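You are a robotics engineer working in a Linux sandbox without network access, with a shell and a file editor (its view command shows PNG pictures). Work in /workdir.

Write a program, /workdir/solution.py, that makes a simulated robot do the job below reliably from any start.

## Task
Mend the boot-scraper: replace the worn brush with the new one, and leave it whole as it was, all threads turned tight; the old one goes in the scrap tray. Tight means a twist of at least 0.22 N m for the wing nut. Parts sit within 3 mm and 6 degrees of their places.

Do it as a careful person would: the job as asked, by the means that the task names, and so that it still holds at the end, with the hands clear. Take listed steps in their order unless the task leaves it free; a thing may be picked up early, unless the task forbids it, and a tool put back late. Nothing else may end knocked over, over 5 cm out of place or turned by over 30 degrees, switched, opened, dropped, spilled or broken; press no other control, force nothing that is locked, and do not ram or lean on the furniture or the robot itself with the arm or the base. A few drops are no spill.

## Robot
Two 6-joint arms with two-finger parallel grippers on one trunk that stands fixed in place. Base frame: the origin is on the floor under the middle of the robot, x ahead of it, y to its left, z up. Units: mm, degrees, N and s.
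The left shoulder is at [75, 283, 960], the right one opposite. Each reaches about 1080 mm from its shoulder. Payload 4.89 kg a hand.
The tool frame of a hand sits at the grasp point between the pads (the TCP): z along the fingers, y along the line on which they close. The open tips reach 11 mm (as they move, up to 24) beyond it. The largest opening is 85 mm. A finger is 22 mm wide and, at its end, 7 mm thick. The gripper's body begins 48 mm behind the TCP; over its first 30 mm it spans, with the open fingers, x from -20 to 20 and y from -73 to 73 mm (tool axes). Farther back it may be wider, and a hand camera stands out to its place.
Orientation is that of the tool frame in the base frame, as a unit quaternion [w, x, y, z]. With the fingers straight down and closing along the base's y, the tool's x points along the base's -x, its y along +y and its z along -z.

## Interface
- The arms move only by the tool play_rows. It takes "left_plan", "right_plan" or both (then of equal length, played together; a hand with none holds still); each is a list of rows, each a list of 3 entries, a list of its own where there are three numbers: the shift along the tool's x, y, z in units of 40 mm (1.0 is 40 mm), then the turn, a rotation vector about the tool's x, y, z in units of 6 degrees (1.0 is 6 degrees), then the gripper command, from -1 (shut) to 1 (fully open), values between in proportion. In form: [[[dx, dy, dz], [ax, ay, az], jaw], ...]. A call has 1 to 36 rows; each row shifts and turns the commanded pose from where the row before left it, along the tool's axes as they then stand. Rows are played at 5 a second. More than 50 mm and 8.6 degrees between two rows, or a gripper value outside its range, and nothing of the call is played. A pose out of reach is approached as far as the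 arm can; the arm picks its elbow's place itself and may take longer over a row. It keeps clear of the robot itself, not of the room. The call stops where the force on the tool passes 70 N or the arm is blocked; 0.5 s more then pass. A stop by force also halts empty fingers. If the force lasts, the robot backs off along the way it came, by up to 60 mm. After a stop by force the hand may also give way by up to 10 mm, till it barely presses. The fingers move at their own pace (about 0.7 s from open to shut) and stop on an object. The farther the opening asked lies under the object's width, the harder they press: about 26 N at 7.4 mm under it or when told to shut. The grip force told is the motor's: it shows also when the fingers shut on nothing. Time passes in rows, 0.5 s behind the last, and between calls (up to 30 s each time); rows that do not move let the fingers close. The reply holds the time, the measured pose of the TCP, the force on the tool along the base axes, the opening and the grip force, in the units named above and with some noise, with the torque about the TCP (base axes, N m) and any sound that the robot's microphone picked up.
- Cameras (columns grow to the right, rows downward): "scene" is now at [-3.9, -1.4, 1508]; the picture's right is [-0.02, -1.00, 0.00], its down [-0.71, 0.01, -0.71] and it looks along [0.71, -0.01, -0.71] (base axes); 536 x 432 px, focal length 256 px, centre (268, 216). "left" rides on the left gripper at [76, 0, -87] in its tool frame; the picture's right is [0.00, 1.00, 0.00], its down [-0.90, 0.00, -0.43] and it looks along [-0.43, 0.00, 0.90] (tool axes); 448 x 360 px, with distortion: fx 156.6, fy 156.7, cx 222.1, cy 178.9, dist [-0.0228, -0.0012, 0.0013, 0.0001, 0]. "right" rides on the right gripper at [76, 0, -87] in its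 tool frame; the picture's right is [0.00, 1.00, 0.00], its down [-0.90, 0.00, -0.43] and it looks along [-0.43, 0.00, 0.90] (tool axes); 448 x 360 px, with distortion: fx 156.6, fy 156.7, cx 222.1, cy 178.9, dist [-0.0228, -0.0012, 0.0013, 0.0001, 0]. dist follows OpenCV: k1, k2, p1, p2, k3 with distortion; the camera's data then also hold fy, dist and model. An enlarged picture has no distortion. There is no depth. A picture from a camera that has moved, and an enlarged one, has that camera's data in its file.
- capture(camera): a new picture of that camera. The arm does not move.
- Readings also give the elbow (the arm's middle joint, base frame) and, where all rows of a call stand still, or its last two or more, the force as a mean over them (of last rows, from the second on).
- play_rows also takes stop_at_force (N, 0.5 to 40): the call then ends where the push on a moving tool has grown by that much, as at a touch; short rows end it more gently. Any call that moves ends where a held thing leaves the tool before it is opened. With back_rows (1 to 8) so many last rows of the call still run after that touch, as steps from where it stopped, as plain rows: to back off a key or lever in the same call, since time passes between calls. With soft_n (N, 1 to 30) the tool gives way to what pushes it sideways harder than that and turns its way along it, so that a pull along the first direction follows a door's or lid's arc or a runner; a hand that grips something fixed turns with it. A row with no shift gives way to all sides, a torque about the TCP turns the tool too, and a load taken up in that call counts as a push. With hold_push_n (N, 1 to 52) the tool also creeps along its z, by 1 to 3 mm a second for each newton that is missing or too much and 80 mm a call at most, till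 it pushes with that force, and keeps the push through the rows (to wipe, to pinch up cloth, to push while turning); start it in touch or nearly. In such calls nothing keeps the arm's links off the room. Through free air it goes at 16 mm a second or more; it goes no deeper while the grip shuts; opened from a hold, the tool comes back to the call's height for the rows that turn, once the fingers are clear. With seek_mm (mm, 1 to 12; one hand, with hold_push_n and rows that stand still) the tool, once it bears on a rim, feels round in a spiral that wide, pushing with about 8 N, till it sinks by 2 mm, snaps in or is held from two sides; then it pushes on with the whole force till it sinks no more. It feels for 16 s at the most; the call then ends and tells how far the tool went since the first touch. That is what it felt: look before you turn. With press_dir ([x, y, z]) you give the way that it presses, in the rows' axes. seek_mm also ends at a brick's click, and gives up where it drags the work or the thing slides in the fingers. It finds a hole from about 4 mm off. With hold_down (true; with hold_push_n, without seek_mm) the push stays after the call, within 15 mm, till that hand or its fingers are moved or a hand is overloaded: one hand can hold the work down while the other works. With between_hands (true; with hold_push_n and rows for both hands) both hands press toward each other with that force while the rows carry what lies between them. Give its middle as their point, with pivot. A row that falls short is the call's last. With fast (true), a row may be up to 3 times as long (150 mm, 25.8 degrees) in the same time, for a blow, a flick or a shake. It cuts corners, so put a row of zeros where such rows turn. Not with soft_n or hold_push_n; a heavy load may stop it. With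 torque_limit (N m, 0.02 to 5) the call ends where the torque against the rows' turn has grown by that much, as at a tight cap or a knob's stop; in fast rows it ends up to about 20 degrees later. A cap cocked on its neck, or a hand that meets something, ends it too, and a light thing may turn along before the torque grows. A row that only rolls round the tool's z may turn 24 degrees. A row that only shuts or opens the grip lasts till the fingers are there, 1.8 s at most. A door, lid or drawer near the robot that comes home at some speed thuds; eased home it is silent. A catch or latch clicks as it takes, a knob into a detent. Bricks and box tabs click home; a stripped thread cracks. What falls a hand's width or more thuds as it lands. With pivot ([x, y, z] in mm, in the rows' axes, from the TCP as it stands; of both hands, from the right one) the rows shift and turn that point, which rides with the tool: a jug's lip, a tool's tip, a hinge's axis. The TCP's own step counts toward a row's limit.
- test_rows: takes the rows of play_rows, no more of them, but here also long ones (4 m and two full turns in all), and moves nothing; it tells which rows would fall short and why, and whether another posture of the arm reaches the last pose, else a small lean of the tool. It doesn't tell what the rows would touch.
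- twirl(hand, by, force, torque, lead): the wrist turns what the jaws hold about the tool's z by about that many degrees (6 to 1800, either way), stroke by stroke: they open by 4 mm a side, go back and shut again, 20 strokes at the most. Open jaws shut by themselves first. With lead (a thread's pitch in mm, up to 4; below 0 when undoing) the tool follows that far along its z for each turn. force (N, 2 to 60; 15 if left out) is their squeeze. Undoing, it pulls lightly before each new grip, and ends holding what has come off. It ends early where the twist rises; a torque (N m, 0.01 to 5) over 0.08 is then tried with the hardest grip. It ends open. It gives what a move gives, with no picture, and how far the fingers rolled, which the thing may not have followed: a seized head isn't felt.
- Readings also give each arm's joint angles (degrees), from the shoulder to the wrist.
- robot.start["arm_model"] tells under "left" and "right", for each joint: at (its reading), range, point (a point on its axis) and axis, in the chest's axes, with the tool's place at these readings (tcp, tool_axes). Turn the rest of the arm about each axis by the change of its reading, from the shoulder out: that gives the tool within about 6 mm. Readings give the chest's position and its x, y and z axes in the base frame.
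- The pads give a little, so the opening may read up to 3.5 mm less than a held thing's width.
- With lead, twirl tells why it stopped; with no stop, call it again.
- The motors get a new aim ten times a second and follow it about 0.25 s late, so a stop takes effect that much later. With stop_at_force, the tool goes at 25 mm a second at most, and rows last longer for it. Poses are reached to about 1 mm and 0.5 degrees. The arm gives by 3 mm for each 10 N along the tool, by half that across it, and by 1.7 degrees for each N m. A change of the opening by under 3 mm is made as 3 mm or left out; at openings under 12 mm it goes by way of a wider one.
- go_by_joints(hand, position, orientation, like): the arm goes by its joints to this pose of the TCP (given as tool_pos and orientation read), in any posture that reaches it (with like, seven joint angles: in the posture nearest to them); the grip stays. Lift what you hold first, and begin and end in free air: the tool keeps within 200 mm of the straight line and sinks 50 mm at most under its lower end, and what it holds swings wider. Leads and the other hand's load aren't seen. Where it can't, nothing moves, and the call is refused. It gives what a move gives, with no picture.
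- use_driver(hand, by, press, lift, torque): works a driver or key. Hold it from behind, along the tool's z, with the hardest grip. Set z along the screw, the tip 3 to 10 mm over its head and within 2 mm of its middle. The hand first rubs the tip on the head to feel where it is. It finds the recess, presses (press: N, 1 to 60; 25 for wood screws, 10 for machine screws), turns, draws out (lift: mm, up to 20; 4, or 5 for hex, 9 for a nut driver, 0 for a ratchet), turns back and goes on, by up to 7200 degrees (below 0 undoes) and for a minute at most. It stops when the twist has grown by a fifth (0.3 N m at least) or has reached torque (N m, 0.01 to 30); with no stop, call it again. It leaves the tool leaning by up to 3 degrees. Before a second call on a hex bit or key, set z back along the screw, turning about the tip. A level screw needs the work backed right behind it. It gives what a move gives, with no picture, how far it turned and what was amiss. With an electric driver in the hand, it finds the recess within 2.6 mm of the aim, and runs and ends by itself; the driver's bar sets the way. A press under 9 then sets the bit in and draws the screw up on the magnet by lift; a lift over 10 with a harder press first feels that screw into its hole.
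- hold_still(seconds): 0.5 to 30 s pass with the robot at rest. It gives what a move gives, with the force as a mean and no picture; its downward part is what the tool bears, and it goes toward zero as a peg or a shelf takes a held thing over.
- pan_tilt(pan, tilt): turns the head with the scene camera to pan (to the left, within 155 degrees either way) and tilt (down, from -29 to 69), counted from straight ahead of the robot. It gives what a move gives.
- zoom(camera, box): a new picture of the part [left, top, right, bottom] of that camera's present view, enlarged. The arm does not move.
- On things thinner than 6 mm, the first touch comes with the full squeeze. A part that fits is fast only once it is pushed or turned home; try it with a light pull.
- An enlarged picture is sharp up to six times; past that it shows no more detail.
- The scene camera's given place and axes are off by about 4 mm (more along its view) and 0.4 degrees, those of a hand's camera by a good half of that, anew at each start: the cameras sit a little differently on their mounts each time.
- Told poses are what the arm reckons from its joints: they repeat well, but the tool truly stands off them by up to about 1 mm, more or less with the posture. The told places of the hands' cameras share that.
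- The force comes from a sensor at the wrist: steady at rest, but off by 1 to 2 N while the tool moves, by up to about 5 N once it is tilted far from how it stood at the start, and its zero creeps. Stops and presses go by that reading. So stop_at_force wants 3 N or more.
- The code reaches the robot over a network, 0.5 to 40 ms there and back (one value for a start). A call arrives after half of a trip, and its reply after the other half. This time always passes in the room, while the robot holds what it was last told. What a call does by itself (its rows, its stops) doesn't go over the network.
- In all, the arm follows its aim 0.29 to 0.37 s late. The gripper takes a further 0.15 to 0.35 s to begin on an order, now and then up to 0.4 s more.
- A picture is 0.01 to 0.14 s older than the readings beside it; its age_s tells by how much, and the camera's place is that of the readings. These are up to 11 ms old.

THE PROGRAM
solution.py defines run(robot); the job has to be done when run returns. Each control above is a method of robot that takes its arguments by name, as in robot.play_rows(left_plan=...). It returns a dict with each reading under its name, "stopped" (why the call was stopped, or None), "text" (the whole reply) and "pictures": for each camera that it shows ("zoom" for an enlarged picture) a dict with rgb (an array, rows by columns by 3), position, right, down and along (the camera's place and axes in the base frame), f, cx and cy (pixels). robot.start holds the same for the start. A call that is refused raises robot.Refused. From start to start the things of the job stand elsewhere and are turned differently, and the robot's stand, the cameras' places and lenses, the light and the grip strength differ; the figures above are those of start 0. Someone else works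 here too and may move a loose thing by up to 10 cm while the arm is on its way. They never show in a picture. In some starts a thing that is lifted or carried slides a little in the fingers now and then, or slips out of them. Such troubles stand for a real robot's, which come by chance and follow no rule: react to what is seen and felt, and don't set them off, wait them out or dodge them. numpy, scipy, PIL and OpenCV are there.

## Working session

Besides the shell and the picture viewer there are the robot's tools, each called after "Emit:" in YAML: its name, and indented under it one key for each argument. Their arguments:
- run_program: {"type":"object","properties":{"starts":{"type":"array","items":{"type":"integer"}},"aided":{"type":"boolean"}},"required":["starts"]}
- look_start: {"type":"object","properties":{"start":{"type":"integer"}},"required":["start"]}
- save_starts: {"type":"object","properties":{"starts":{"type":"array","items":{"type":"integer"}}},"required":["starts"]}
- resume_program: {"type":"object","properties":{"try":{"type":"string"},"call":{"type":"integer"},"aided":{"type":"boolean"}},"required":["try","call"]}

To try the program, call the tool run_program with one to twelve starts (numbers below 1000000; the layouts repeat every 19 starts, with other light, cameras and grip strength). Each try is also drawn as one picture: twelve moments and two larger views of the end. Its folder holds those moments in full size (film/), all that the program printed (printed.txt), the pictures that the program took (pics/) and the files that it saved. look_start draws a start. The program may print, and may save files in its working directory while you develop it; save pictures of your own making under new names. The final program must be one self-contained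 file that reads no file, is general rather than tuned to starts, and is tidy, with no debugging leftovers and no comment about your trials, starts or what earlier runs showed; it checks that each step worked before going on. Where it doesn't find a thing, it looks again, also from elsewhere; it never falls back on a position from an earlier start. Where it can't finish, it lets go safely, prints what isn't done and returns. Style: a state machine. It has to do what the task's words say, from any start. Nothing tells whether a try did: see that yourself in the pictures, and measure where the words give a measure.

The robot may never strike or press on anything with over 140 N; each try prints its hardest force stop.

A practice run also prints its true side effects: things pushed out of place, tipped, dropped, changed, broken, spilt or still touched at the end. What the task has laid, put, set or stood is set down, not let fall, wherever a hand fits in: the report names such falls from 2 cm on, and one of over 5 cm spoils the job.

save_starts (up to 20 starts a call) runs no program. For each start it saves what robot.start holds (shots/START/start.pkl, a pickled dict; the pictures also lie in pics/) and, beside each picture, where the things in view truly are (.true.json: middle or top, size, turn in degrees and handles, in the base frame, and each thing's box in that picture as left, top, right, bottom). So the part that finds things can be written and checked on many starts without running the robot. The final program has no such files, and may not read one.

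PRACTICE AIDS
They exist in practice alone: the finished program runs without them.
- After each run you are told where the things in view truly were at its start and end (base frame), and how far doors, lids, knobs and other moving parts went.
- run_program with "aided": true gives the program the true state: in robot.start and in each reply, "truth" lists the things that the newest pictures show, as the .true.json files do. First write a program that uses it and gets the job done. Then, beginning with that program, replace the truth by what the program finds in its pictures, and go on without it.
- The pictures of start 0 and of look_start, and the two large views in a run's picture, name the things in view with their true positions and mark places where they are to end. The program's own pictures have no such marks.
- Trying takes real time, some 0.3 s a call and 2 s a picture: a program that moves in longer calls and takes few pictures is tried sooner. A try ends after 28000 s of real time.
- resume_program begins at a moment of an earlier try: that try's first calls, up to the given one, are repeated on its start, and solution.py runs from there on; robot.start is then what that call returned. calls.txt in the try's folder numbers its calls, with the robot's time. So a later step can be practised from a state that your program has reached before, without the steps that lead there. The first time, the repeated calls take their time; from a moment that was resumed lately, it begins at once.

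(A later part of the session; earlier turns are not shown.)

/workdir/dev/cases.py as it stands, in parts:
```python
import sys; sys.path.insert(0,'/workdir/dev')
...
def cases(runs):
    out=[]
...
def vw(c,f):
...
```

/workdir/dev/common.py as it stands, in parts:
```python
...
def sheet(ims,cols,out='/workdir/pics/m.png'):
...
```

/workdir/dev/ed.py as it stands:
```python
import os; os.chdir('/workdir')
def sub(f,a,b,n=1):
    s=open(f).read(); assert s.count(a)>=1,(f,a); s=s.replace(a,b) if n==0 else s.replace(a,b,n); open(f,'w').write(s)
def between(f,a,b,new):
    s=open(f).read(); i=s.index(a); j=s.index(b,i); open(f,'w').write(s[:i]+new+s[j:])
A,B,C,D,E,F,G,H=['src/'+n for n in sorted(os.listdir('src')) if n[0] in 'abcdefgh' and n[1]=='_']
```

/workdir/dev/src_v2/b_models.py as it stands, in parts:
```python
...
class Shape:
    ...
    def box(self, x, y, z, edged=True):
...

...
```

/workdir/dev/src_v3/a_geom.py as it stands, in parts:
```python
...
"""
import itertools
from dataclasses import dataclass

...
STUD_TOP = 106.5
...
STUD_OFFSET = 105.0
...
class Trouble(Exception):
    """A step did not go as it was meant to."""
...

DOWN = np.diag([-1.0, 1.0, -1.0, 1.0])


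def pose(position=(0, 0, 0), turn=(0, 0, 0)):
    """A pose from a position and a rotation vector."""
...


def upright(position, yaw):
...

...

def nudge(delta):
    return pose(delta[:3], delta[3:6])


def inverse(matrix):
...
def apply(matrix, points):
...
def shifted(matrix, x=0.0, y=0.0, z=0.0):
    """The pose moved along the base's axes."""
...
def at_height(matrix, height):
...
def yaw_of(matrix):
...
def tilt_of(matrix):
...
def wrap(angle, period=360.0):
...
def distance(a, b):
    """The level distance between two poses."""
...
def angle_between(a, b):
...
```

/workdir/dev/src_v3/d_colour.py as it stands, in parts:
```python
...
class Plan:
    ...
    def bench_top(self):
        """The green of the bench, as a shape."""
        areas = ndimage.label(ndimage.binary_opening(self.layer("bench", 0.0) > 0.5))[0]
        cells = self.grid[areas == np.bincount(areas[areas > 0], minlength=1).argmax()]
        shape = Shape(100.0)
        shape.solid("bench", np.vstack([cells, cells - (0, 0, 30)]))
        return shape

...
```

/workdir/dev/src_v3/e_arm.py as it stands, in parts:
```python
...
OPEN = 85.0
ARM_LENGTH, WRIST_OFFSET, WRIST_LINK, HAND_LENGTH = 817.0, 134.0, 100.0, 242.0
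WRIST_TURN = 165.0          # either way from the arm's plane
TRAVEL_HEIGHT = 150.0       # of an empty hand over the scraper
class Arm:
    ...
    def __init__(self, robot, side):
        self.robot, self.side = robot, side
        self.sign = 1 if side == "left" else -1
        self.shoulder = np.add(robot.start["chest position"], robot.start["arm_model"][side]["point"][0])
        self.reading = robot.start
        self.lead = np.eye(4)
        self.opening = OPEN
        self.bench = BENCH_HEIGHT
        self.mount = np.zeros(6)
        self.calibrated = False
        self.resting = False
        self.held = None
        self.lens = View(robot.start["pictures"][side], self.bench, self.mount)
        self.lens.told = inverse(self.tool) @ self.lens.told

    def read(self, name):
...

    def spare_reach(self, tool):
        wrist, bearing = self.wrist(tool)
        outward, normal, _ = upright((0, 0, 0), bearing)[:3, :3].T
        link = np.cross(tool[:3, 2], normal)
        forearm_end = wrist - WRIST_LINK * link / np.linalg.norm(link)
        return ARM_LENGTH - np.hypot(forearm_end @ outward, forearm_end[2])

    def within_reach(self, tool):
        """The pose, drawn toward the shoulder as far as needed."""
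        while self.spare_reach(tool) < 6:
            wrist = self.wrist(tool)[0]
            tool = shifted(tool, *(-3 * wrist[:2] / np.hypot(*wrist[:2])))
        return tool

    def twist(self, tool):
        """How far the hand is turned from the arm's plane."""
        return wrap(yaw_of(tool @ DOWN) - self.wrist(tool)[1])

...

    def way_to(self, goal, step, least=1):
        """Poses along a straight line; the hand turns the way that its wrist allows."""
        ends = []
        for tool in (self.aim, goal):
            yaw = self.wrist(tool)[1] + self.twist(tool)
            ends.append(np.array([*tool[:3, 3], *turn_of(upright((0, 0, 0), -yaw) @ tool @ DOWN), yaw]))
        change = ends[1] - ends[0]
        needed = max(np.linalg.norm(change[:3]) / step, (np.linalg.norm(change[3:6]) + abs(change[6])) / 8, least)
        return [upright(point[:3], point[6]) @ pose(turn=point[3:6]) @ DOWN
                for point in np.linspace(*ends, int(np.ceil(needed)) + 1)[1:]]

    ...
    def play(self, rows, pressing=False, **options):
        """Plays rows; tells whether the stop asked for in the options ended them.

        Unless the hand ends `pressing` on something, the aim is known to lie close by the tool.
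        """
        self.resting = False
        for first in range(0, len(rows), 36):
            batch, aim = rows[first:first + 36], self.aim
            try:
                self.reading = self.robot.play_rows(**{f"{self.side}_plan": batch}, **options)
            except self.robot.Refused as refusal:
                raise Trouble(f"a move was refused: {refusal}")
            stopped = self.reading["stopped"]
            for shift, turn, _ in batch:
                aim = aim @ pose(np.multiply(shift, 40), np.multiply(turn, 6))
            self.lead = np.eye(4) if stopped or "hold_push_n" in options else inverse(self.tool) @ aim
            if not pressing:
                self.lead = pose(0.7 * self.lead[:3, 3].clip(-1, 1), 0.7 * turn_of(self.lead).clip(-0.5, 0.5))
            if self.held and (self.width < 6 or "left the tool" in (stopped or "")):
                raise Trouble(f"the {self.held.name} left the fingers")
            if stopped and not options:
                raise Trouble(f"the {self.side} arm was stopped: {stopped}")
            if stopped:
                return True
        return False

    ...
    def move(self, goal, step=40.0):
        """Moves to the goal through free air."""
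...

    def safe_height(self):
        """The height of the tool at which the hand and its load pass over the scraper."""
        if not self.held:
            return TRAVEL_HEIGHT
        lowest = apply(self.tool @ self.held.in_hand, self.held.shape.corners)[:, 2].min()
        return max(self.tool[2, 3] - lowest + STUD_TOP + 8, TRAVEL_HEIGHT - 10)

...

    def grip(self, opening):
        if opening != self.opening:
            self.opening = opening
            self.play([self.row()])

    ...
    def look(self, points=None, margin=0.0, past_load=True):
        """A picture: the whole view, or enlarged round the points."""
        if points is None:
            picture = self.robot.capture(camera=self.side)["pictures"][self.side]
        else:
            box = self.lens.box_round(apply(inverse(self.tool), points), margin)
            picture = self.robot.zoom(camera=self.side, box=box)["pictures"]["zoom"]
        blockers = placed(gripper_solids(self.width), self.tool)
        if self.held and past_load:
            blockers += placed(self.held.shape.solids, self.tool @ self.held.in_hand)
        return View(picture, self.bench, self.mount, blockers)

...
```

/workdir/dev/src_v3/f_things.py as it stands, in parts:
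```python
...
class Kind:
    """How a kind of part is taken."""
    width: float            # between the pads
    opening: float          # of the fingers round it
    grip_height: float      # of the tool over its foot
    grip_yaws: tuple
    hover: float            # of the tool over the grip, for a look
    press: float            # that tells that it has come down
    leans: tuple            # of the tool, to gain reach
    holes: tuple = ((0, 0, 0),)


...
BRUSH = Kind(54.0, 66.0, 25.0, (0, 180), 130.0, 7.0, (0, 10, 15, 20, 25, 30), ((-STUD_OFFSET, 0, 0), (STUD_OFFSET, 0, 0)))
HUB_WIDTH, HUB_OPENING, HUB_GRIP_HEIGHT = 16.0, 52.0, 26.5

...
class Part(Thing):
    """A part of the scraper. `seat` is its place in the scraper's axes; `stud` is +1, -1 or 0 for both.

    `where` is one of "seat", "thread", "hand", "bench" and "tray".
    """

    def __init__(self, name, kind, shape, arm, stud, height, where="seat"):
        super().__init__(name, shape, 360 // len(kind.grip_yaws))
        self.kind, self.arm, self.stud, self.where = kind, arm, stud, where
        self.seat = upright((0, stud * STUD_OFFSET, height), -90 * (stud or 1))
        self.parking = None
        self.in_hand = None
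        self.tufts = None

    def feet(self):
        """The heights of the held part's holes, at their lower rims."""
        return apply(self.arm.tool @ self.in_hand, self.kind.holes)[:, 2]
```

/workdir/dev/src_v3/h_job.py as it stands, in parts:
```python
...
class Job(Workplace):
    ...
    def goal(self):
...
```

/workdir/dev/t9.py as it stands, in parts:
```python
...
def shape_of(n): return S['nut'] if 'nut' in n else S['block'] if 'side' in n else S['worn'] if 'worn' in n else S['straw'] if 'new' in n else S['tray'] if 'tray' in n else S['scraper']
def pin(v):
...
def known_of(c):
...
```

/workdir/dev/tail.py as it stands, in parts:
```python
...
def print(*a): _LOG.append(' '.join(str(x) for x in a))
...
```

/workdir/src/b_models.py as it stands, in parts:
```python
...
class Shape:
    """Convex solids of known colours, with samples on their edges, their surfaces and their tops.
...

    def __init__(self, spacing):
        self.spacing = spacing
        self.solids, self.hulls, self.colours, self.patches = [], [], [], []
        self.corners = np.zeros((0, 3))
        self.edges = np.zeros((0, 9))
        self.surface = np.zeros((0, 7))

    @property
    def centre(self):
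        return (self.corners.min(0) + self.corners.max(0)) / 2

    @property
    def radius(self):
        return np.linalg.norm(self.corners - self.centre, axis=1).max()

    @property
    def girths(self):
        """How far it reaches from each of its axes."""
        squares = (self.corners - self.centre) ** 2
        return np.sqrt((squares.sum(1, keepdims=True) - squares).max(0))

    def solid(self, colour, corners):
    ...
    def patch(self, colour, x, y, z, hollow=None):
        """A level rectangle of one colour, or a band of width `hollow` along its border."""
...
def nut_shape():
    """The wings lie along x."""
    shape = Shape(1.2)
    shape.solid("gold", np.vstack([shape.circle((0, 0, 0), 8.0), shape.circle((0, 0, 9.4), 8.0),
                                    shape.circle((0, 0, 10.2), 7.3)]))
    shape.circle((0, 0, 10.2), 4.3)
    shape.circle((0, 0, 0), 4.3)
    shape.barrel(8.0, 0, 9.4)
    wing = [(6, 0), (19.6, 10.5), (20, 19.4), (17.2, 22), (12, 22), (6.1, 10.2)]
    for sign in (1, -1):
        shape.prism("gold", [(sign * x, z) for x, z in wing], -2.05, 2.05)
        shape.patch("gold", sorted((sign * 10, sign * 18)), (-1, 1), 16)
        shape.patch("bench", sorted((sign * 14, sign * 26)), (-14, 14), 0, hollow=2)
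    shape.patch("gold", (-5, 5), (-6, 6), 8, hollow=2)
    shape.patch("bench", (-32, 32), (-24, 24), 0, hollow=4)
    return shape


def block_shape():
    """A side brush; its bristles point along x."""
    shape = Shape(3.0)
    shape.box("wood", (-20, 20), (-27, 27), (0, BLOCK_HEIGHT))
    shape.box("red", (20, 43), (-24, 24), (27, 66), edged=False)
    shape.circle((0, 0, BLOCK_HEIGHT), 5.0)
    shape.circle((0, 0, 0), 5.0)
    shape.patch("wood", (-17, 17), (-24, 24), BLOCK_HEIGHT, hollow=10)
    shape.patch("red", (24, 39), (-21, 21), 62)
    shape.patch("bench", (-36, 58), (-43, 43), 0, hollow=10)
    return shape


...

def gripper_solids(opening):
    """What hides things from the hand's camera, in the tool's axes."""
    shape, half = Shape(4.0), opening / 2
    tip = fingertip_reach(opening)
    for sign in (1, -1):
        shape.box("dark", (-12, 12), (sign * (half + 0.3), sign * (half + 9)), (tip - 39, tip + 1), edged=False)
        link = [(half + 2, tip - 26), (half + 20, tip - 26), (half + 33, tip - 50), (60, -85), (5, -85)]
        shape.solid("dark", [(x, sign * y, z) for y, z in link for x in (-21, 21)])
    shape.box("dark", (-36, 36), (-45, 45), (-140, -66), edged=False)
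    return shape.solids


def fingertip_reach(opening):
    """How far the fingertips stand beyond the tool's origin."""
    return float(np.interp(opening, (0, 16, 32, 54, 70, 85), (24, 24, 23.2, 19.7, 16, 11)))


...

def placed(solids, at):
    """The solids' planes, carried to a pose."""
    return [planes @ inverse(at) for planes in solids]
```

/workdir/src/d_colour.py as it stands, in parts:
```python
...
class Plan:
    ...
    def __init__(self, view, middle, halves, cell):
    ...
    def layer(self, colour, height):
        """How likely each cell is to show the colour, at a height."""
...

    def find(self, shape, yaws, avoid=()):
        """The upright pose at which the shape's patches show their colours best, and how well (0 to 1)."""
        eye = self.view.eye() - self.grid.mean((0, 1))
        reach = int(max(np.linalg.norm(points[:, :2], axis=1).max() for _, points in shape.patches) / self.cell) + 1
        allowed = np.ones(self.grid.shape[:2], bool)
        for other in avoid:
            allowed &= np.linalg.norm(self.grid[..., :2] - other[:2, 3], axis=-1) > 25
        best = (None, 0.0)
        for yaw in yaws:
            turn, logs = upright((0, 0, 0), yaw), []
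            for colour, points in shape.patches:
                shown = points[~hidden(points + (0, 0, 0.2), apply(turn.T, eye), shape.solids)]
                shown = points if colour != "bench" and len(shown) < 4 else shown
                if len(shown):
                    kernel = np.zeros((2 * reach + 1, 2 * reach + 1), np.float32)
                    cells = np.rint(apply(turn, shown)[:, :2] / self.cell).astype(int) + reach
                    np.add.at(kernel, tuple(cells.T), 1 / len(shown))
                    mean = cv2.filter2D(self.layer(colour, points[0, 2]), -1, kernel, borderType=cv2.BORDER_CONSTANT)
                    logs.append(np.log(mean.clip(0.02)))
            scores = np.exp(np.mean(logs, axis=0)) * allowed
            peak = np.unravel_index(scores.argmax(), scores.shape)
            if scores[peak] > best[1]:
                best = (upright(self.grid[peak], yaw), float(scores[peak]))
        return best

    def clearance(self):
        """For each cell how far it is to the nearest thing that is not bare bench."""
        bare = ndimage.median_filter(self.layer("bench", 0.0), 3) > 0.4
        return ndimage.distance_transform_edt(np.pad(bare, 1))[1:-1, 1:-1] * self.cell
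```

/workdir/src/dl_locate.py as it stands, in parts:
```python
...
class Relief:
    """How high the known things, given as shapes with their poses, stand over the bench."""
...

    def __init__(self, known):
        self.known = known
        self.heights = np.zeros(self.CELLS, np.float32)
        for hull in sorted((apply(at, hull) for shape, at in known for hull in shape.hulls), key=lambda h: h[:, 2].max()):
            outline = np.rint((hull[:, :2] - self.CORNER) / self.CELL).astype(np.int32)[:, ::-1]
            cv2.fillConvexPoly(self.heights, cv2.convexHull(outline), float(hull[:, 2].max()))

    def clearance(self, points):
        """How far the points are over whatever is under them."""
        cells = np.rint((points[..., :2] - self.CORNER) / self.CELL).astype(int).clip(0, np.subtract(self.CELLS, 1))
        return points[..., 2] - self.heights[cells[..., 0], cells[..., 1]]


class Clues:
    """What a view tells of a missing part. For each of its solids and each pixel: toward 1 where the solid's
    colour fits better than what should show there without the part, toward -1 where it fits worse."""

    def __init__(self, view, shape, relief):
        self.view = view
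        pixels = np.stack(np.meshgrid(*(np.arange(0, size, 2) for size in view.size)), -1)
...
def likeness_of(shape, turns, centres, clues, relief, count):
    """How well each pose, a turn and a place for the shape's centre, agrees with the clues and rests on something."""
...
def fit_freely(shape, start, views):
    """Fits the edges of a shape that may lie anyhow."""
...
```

```bash
cd /workdir && cat > dev/t10.py <<'E'
import sys; sys.path.insert(0,'/workdir/dev')
from t9 import *
ims=[]
for key in sys.argv[2:]:
    run,part=key.split(':')
    c=[c for c in cases(run) if part in c['part']][0]; shape=shape_of(c['part']); rel=Relief(known_of(c))
    vs=[pin(vw(c,f)) for f in c[sys.argv[1]]]
    seat=c['known']['boot-scraper'][1]@upright((0,0,12),90); a,m=fit_freely(shape,seat,vs)
    cls=[Clues(v,shape,rel) for v in vs]
    print(key,m,distance(a,seat),a[2,3],tilt_of(a),likeness_of(shape,Rotation.from_matrix([a[:3,:3]]),apply(a,shape.centre)[None],cls,rel,400))
    for v,cl in list(zip(vs,cls))[:2]:
        ims.append((255*(v.rgb/255)**.6).astype(np.uint8))
        L=cl.layers; im=np.dstack([L[0],L[1],L[1]])*127+128
        ims.append(cv2.resize(im.astype(np.uint8),(448,360),interpolation=cv2.INTER_NEAREST))
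sheet([cv2.resize(i,None,fx=.75,fy=.75,interpolation=cv2.INTER_AREA) for i in ims],4)
E
python3 dev/t10.py close 018_start14:worn 018_start8:worn 018_start7:worn 018_start9:worn
```

```text
018_start14:worn 0.6887341141700745 0.2922142374125576 14.903716981170302 3.2855313380972717 [-0.55]
018_start8:worn 0.6075928211212158 1.4472552910970378 14.156554554614566 1.9808594048250843 [-0.41]
018_start7:worn 0.32124802470207214 1.3621104416092065 9.928305192742538 4.367587349484616 [-0.47]
018_start9:worn 0.25501376390457153 2.104072888567683 5.196131206855544 3.201608033166575 [-0.86]
```

View /workdir/pics/m.png

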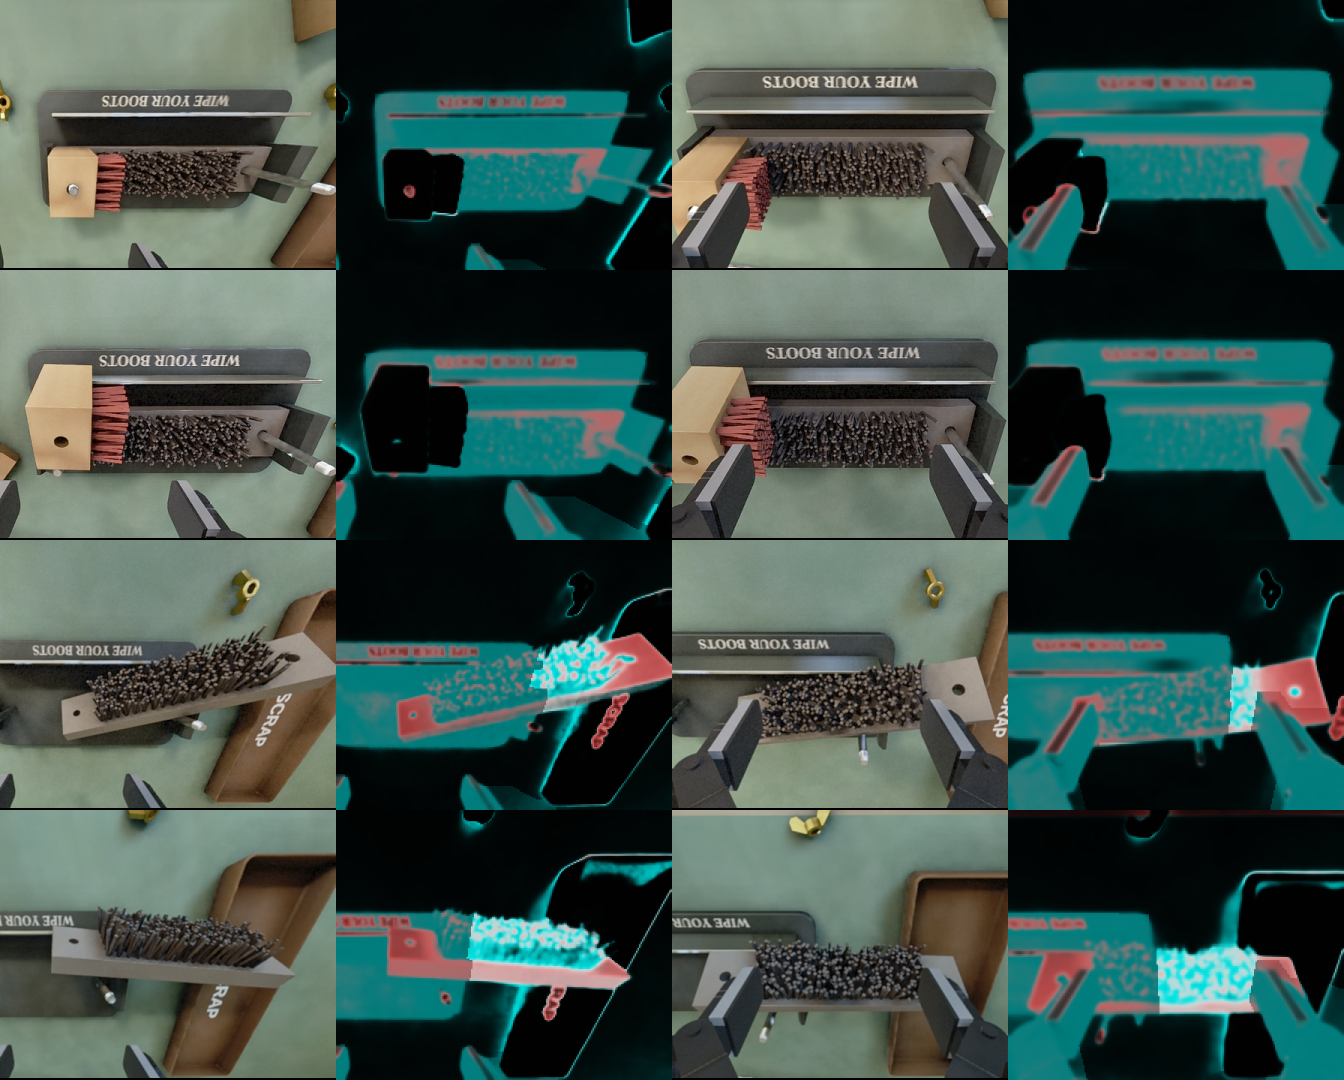

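```bash
cd /workdir && ls runs/017_start1/film | head -20; python3 - <<'E'
from PIL import Image
import glob
fs=sorted(glob.glob('/workdir/runs/017_start1/film/*'))
print([Image.open(f).size for f in fs])
E
```

```text
00_0s.png
01_39s.png
02_75s.png
03_108s.png
04_156s.png
05_216s.png
06_301s.png
07_415s.png
08_583s.png
09_683s.png
10_803s.png
11_914s.png
[(640, 400), (640, 400), (640, 400), (640, 400), (640, 400), (640, 400), (640, 400), (640, 400), (640, 400), (640, 400), (640, 400), (640, 400)]
```

View /workdir/runs/017_start1/film.png

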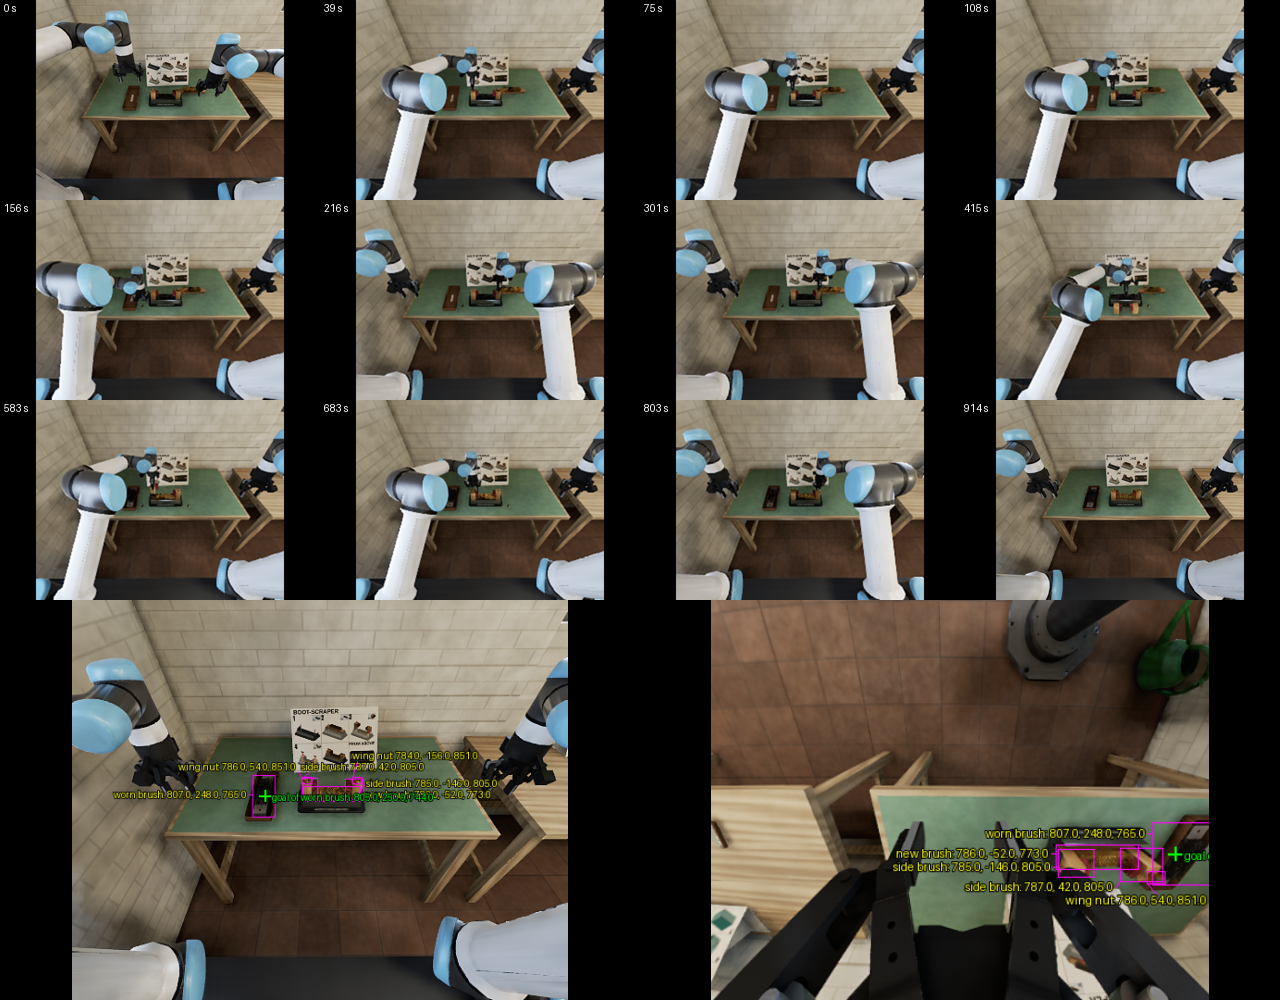

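```bash
cd /workdir && python3 - <<'E'
exec(open('dev/ed.py').read())
L='src/dl_locate.py'
# ---- geometry
sub(A,'import itertools\n','import functools\nimport itertools\n')
sub(A,'DOWN = np.diag([-1.0, 1.0, -1.0, 1.0])\n','UP = np.array([0.0, 0.0, 1.0])\nDOWN = np.diag([-1.0, 1.0, -1.0, 1.0])\n')
sub(A,'def nudge(delta):','''def tipping(direction, toward):
    """The least turn that takes one unit vector to another, as its axis and its angle."""
    axis = np.cross(direction, toward)
    return axis / max(np.linalg.norm(axis), 1e-9), np.degrees(np.arccos(np.clip(np.dot(direction, toward), -1, 1)))


def levelled(matrix):
    return upright(matrix[:3, 3], yaw_of(matrix))


def nudge(delta):''')
# ---- models
between(B,'        shape.patch("gold", sorted((sign * 10','    return shape','')
between(B,'    shape.patch("wood", (-17, 17)','    return shape','')
between(B,'def gripper_solids(opening):','def fingertip_reach','''@functools.cache
def hand_shape(opening):
    """The gripper, in the tool's axes."""
    shape, half, tip = Shape(4.0), opening / 2, fingertip_reach(opening)
    for sign in (1, -1):
        shape.box("dark", (-11, 11), (sign * half, sign * (half + 7.5)), (tip - 38, tip), edged=False)
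        link = [(half + 2, tip - 32), (half + 16, tip - 32), (half + 33, tip - 48), (60, -85), (5, -85)]
        shape.solid("dark", [(x, sign * y, z) for y, z in link for x in (-20, 20)])
    shape.box("dark", (-38, 38), (-45, 45), (-120, -66), edged=False)
    return shape


''')
sub(B,'''def placed(solids, at):
    """The solids' planes, carried to a pose."""
    return [planes @ inverse(at) for planes in solids]''','''def placed(solids, at, swell=0.0):
    """The solids' planes, carried to a pose and moved outward by `swell`."""
    return [planes @ inverse(at) - (0, 0, 0, swell) for planes in solids]''')
sub(B,'''    @property
    def girths(self):''','''    @property
    def points(self):
        return np.vstack([self.corners, self.surface[:, :3]])

    @property
    def girths(self):''')
# ---- plan
between(D,'        allowed = np.ones(','        best = (None, 0.0)','')
sub(D,'def find(self, shape, yaws, avoid=()):','def find(self, shape, yaws):')
sub(D,'np.exp(np.mean(logs, axis=0)) * allowed','np.exp(np.mean(logs, axis=0))')
between(D,'    def clearance(self):','\n\n\n' if False else '        return ndimage.distance','''    @functools.cached_property
    def rooms(self):
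        bare = ndimage.median_filter(self.layer("bench", 0.0), 3) > 0.4
''')
sub(D,'''[1:-1, 1:-1] * self.cell
''','''[1:-1, 1:-1] * self.cell

    def room(self, points):
        """How far the points are from the nearest thing that is not bare bench."""
        cells = np.rint((points[..., :2] - self.grid[0, 0, :2]) / self.cell).astype(int)
        return self.rooms[tuple(np.moveaxis(cells.clip(0, np.subtract(self.rooms.shape, 1)), -1, 0))]
''')
# ---- relief
between(L,'    def clearance(self, points):','class Clues','''    def cells(self, points):
        return np.rint((points[..., :2] - self.CORNER) / self.CELL).astype(int).clip(0, np.subtract(self.CELLS, 1))

    def clearance(self, points):
        """How far the points are over whatever is under them."""
        return points[..., 2] - self.heights[tuple(np.moveaxis(self.cells(points), -1, 0))]

    def highest(self, point, radius):
        (x0, y0), (x1, y1) = self.cells(point - radius), self.cells(point + radius) + 1
        return self.heights[x0:x1, y0:y1].max()


''')
sub(L,'''float(hull[:, 2].max()))
''','''float(hull[:, 2].max()))
        self.heights = cv2.dilate(self.heights, np.ones((swell, swell), np.uint8))
''')
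sub(L,'def __init__(self, known):','def __init__(self, known, swell=1):')
# ---- arm
between(E,'    def spare_reach(self, tool):','    def within_reach','''    def wrist_link(self, tool):
        """The direction from the forearm's end to the wrist."""
        link = np.cross(tool[:3, 2], upright((0, 0, 0), self.wrist(tool)[1])[:3, 1])
        return link / np.linalg.norm(link)

    def spare_reach(self, tool):
        wrist, bearing = self.wrist(tool)
        forearm_end = wrist - WRIST_LINK * self.wrist_link(tool)
        return ARM_LENGTH - np.hypot(forearm_end @ upright((0, 0, 0), bearing)[:3, 0], forearm_end[2])

''')
between(E,'        return wrap(yaw_of(tool @ DOWN)','    # rows','''        x, y, _ = self.wrist_link(tool) @ tool[:3, :3]
        return np.degrees(np.arctan2(-y, -x))

    def reaches(self, tool):
        return self.spare_reach(tool) > 8 and abs(self.twist(tool)) < WRIST_TURN

    def joints(self, tool):
        """Balls round the camera, the wrist and the forearm's end: middle, radius, and how widely it counts."""
        wrist = apply(tool, (0, 0, -HAND_LENGTH))
        return [(apply(tool, (76, 0, -95)), 36, 30), (apply(tool, (0, 0, -160)), 48, 45), (wrist, 62, 60),
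                (wrist - WRIST_LINK * self.wrist_link(tool), 62, 170)]

    def fits(self, tool, opening, relief):
        """Whether the arm is clear of the known things with the hand at the pose."""
        return (all(middle[2] - radius > relief.highest(middle, spread) for middle, radius, spread in self.joints(tool))
                and relief.clearance(apply(tool, hand_shape(opening).points)).min() > 0.6)

''')
sub(E,'''    def way_to(self, goal, step, least=1):''','''    def way_to(self, goal, step, least=1, start=None):''')
sub(E,'for tool in (self.aim, goal):','for tool in (self.aim if start is None else start, goal):')
sub(E,'''                raise Trouble(f"the {self.held.name} left the fingers")''','''                part, self.held = self.held, None
                part.at, part.where = self.tool @ part.in_hand, "lost"
                raise Trouble(f"the {part.name} left the fingers")''')
between(E,'    def safe_height(self):','    def grip(self','''    def safe_height(self, tool=None):
        """The height at which the hand, turned like the tool, passes over the work with its load."""
        points = hand_shape(round(self.width)).corners
        if self.held:
            points = np.vstack([points, apply(self.held.in_hand, self.held.shape.corners)])
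        depth = -(points @ (self.tool if tool is None else tool)[2, :3]).min()
        return self.tallest + depth + 8 if self.held else max(self.tallest + depth + 20, TRAVEL_HEIGHT)

    def rise(self, height=None):
        height = height or self.safe_height()
        if self.tool[2, 3] < height - 3:
            self.move(self.within_reach(at_height(self.tool, height)), 25)

    def travel(self, goal):
        """Goes to the goal, over the top of the work unless it is close by."""
        if distance(self.tool, goal) > 25 or angle_between(self.tool, goal) > 20:
            height = max(self.safe_height(tool) for tool in [self.tool, *self.way_to(goal, 40)])
            self.rise(height)
            if goal[2, 3] < height - 3:
                self.move(self.within_reach(at_height(goal, height)))
        self.move(goal, 30 if self.held else 40)

''')
sub(E,'        self.held = None\n        self.lens','        self.held = None\n        self.tallest = STUD_TOP\n        self.lens')
sub(E,'placed(gripper_solids(self.width), self.tool)','placed(hand_shape(round(self.width)).solids, self.tool, 1.2)')
# ---- things
between(F,'    holes: tuple','HUB_WIDTH, HUB_OPENING','''    parking: tuple          # its place by the scraper, on the side of positive y
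    room: float             # of bare bench that it needs all round
    pinches: tuple          # makeshift grips: a point between the pads, the axis across them, the width
    rests: tuple            # stable attitudes, upright first: what points up, and from how far off it settles
    holes: tuple = ((0, 0, 0),)


NUT = Kind(40.0, 58.0, 25.0, (90, -90), 35.0, 3.0, (0,), (-65, 200), 14.0,
           pinches=(((0, 0, 15), 0, 40), ((0, 0, 5), 1, 16), ((0, 0, 11), 2, 22)),
           rests=(((0, 0, 1), 25), ((0, 0.891, -0.454), 20), ((0, -0.891, -0.454), 20)))
BLOCK = Kind(54.0, 70.0, 58.0, (0,), 70.0, 4.0, (0, -10, 10, -16, 16), (0, 186), 7.0,
             pinches=(((0, 0, 35), 1, 54), ((0, 0, 52), 1, 54), ((0, 0, 18), 1, 54), ((11.5, 0, 46), 0, 63),
                      ((0, 0, 12), 0, 40), ((0, 0, 35), 2, 70)),
             rests=(((0, 0, 1), 15), ((1, 0, 0), 20), ((0, 1, 0), 15), ((0, -1, 0), 15)))
BRUSH = Kind(54.0, 66.0, 25.0, (0, 180), 130.0, 7.0, (0, 10, 15, 20, 25, 30), (-20, 400), 7.0,
             pinches=(*(((x, 0, 9), 1, 54) for x in (0, -35, 35)),
                      *(((x, y, 21), 2, 42) for x in (0, -35, 35) for y in (-14, 14))),
             rests=(((0, 0, 1), 45), ((0, 1, 0), 30), ((0, -1, 0), 30)),
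             holes=((-STUD_OFFSET, 0, 0), (STUD_OFFSET, 0, 0)))
''')
sub(F,'''    `where` is one of "seat", "thread", "hand", "bench" and "tray".
''','''    `where` is "seat", "thread", "hand", "bench" or "tray"; after a mishap also "lost" (to be searched for),
    "astray" (found, but not put there) or "askew" (in a makeshift grip).
''')
open('src/fr_grips.py','w').write('''# ---------------------------------------------------------------- makeshift grips

MOST_LEAN = 65
PLAY = 12.0                 # of the open fingers round a part


@dataclass
class Grip:
    tool: np.ndarray
    in_hand: np.ndarray
    width: float
    cost: float


def way_out(tool):
    """The steepest way up along the pads."""
    way = UP - tool[2, 1] * tool[:3, 1]
    return way / np.linalg.norm(way)


def hand_frames(part):
    """For each pinch the tool at its point, at all leans, with the part's pose once the fingers have shut."""
    for point, axis, width in part.kind.pinches:
        middle, across = apply(part.at, point), part.at[:3, axis]
        hinge, angle = tipping(across, UP)
        for righted in (0, angle - 90) if 3 < abs(angle - 90) < 30 else (0,) if abs(angle - 90) < 50 else ():
            at = pose(middle, righted * hinge) @ pose(-middle) @ part.at
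            for sign, lean in itertools.product((1, -1), range(-MOST_LEAN, MOST_LEAN + 1, 5)):
                tool = pose(middle)
                tool[:3, :3] = np.column_stack([sign * hinge, sign * at[:3, axis], np.cross(hinge, at[:3, axis])])
                cost = 0.4 * (np.linalg.norm(point - part.shape.centre) + abs(righted))
                yield Grip(tool @ DOWN @ pose(turn=(0, lean, 0)) if tool[2, 2] > 0 else tool @ pose(turn=(0, lean, 0)),
                           at, width, cost)


def deepest_grip(part, frame, relief):
    """The grip with most of the pads on the part for which there is room, if any."""
    arm, width = part.arm, frame.width
    opening, shut = min(width + PLAY, OPEN), width + 3
    for depth, aside in sorted(itertools.product((19, 14, 10, 7, 5), (0, -6, 6)), key=lambda way: abs(way[1]) - way[0]):
        tool = frame.tool @ pose((aside, 0, depth - fingertip_reach(width)))
        if not (arm.fits(tool, shut, relief) and arm.fits(tool, opening, relief)):
            continue
        way_in = [shifted(tool, *back * way_out(tool)) for back in (0, 12, 25, 45, 70, 110)]
        poses = [(inverse(frame.in_hand) @ tool, shut)] + [(inverse(part.at) @ step, opening) for step in way_in]
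        if (all(gap(apply(at, hand_shape(size).points), part.shape.solids).min() > 0.5 for at, size in poses)
                and all(arm.fits(step, opening, relief) for step in way_in[1:])):
            cost = frame.cost + 0.4 * tilt_of(tool @ DOWN) + 1.5 * (19 - depth + abs(aside))
            return Grip(tool, inverse(tool) @ frame.in_hand, width, cost)
    return None


def way_down(part, in_hand, width):
    """How the part, held like this, is best let go over the origin: its pose, and how far that is from ideal."""
    hand = hand_shape(min(width + PLAY, OPEN)).corners
    load, centre = apply(in_hand, part.shape.corners), apply(in_hand, part.shape.centre)
    for rank, (up, tolerance) in enumerate(part.kind.rests):
        axis, angle = tipping(in_hand[:3, :3] @ up, -UP)
        for tipped in range(0, tolerance + 1, 5):
            lean = max(angle - tipped, 0)
            tool = DOWN @ pose(turn=lean * axis)
            foot = apply(tool, load)[:, 2].min()
            lowest = min(apply(tool, hand)[:, 2].min() + 1, apply(tool, CAMERA_MIDDLE)[2] - CAMERA_RADIUS - 1)
            fall = apply(tool, centre)[2] - foot + ((part.shape.corners - part.shape.centre) @ up).min()
            if lean <= MOST_LEAN and lowest > foot - 2 and fall < 16:
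                at = shifted(tool, *-apply(tool, centre)[:2], -foot) @ in_hand
                return at, 100 * min(rank, 1) + tipped + 0.3 * lean
    return None, np.inf


''')
sub(E,'(apply(tool, (76, 0, -95)), 36, 30)','(apply(tool, CAMERA_MIDDLE), CAMERA_RADIUS, 30)')
sub(E,'WRIST_TURN = 165.0','CAMERA_MIDDLE, CAMERA_RADIUS = (76, 0, -95), 36.0\nWRIST_TURN = 165.0')
E
sed -i 's/^A,B,C,D,E,F,G,H=.*/A,B,C,D,E,F,G,H=["src\/"+n for n in sorted(os.listdir("src")) if n[1]=="_"]; L="src\/dl_locate.py"; R="src\/fr_grips.py"/' dev/ed.py; tail -c 300 src/d_colour.py; grep -n "gripper_solids" -r src dev/*.py
```

```text
ef room(self, points):
        """How far the points are from the nearest thing that is not bare bench."""
        cells = np.rint((points[..., :2] - self.grid[0, 0, :2]) / self.cell).astype(int)
        return self.rooms[tuple(np.moveaxis(cells.clip(0, np.subtract(self.rooms.shape, 1)), -1, 0))]
```

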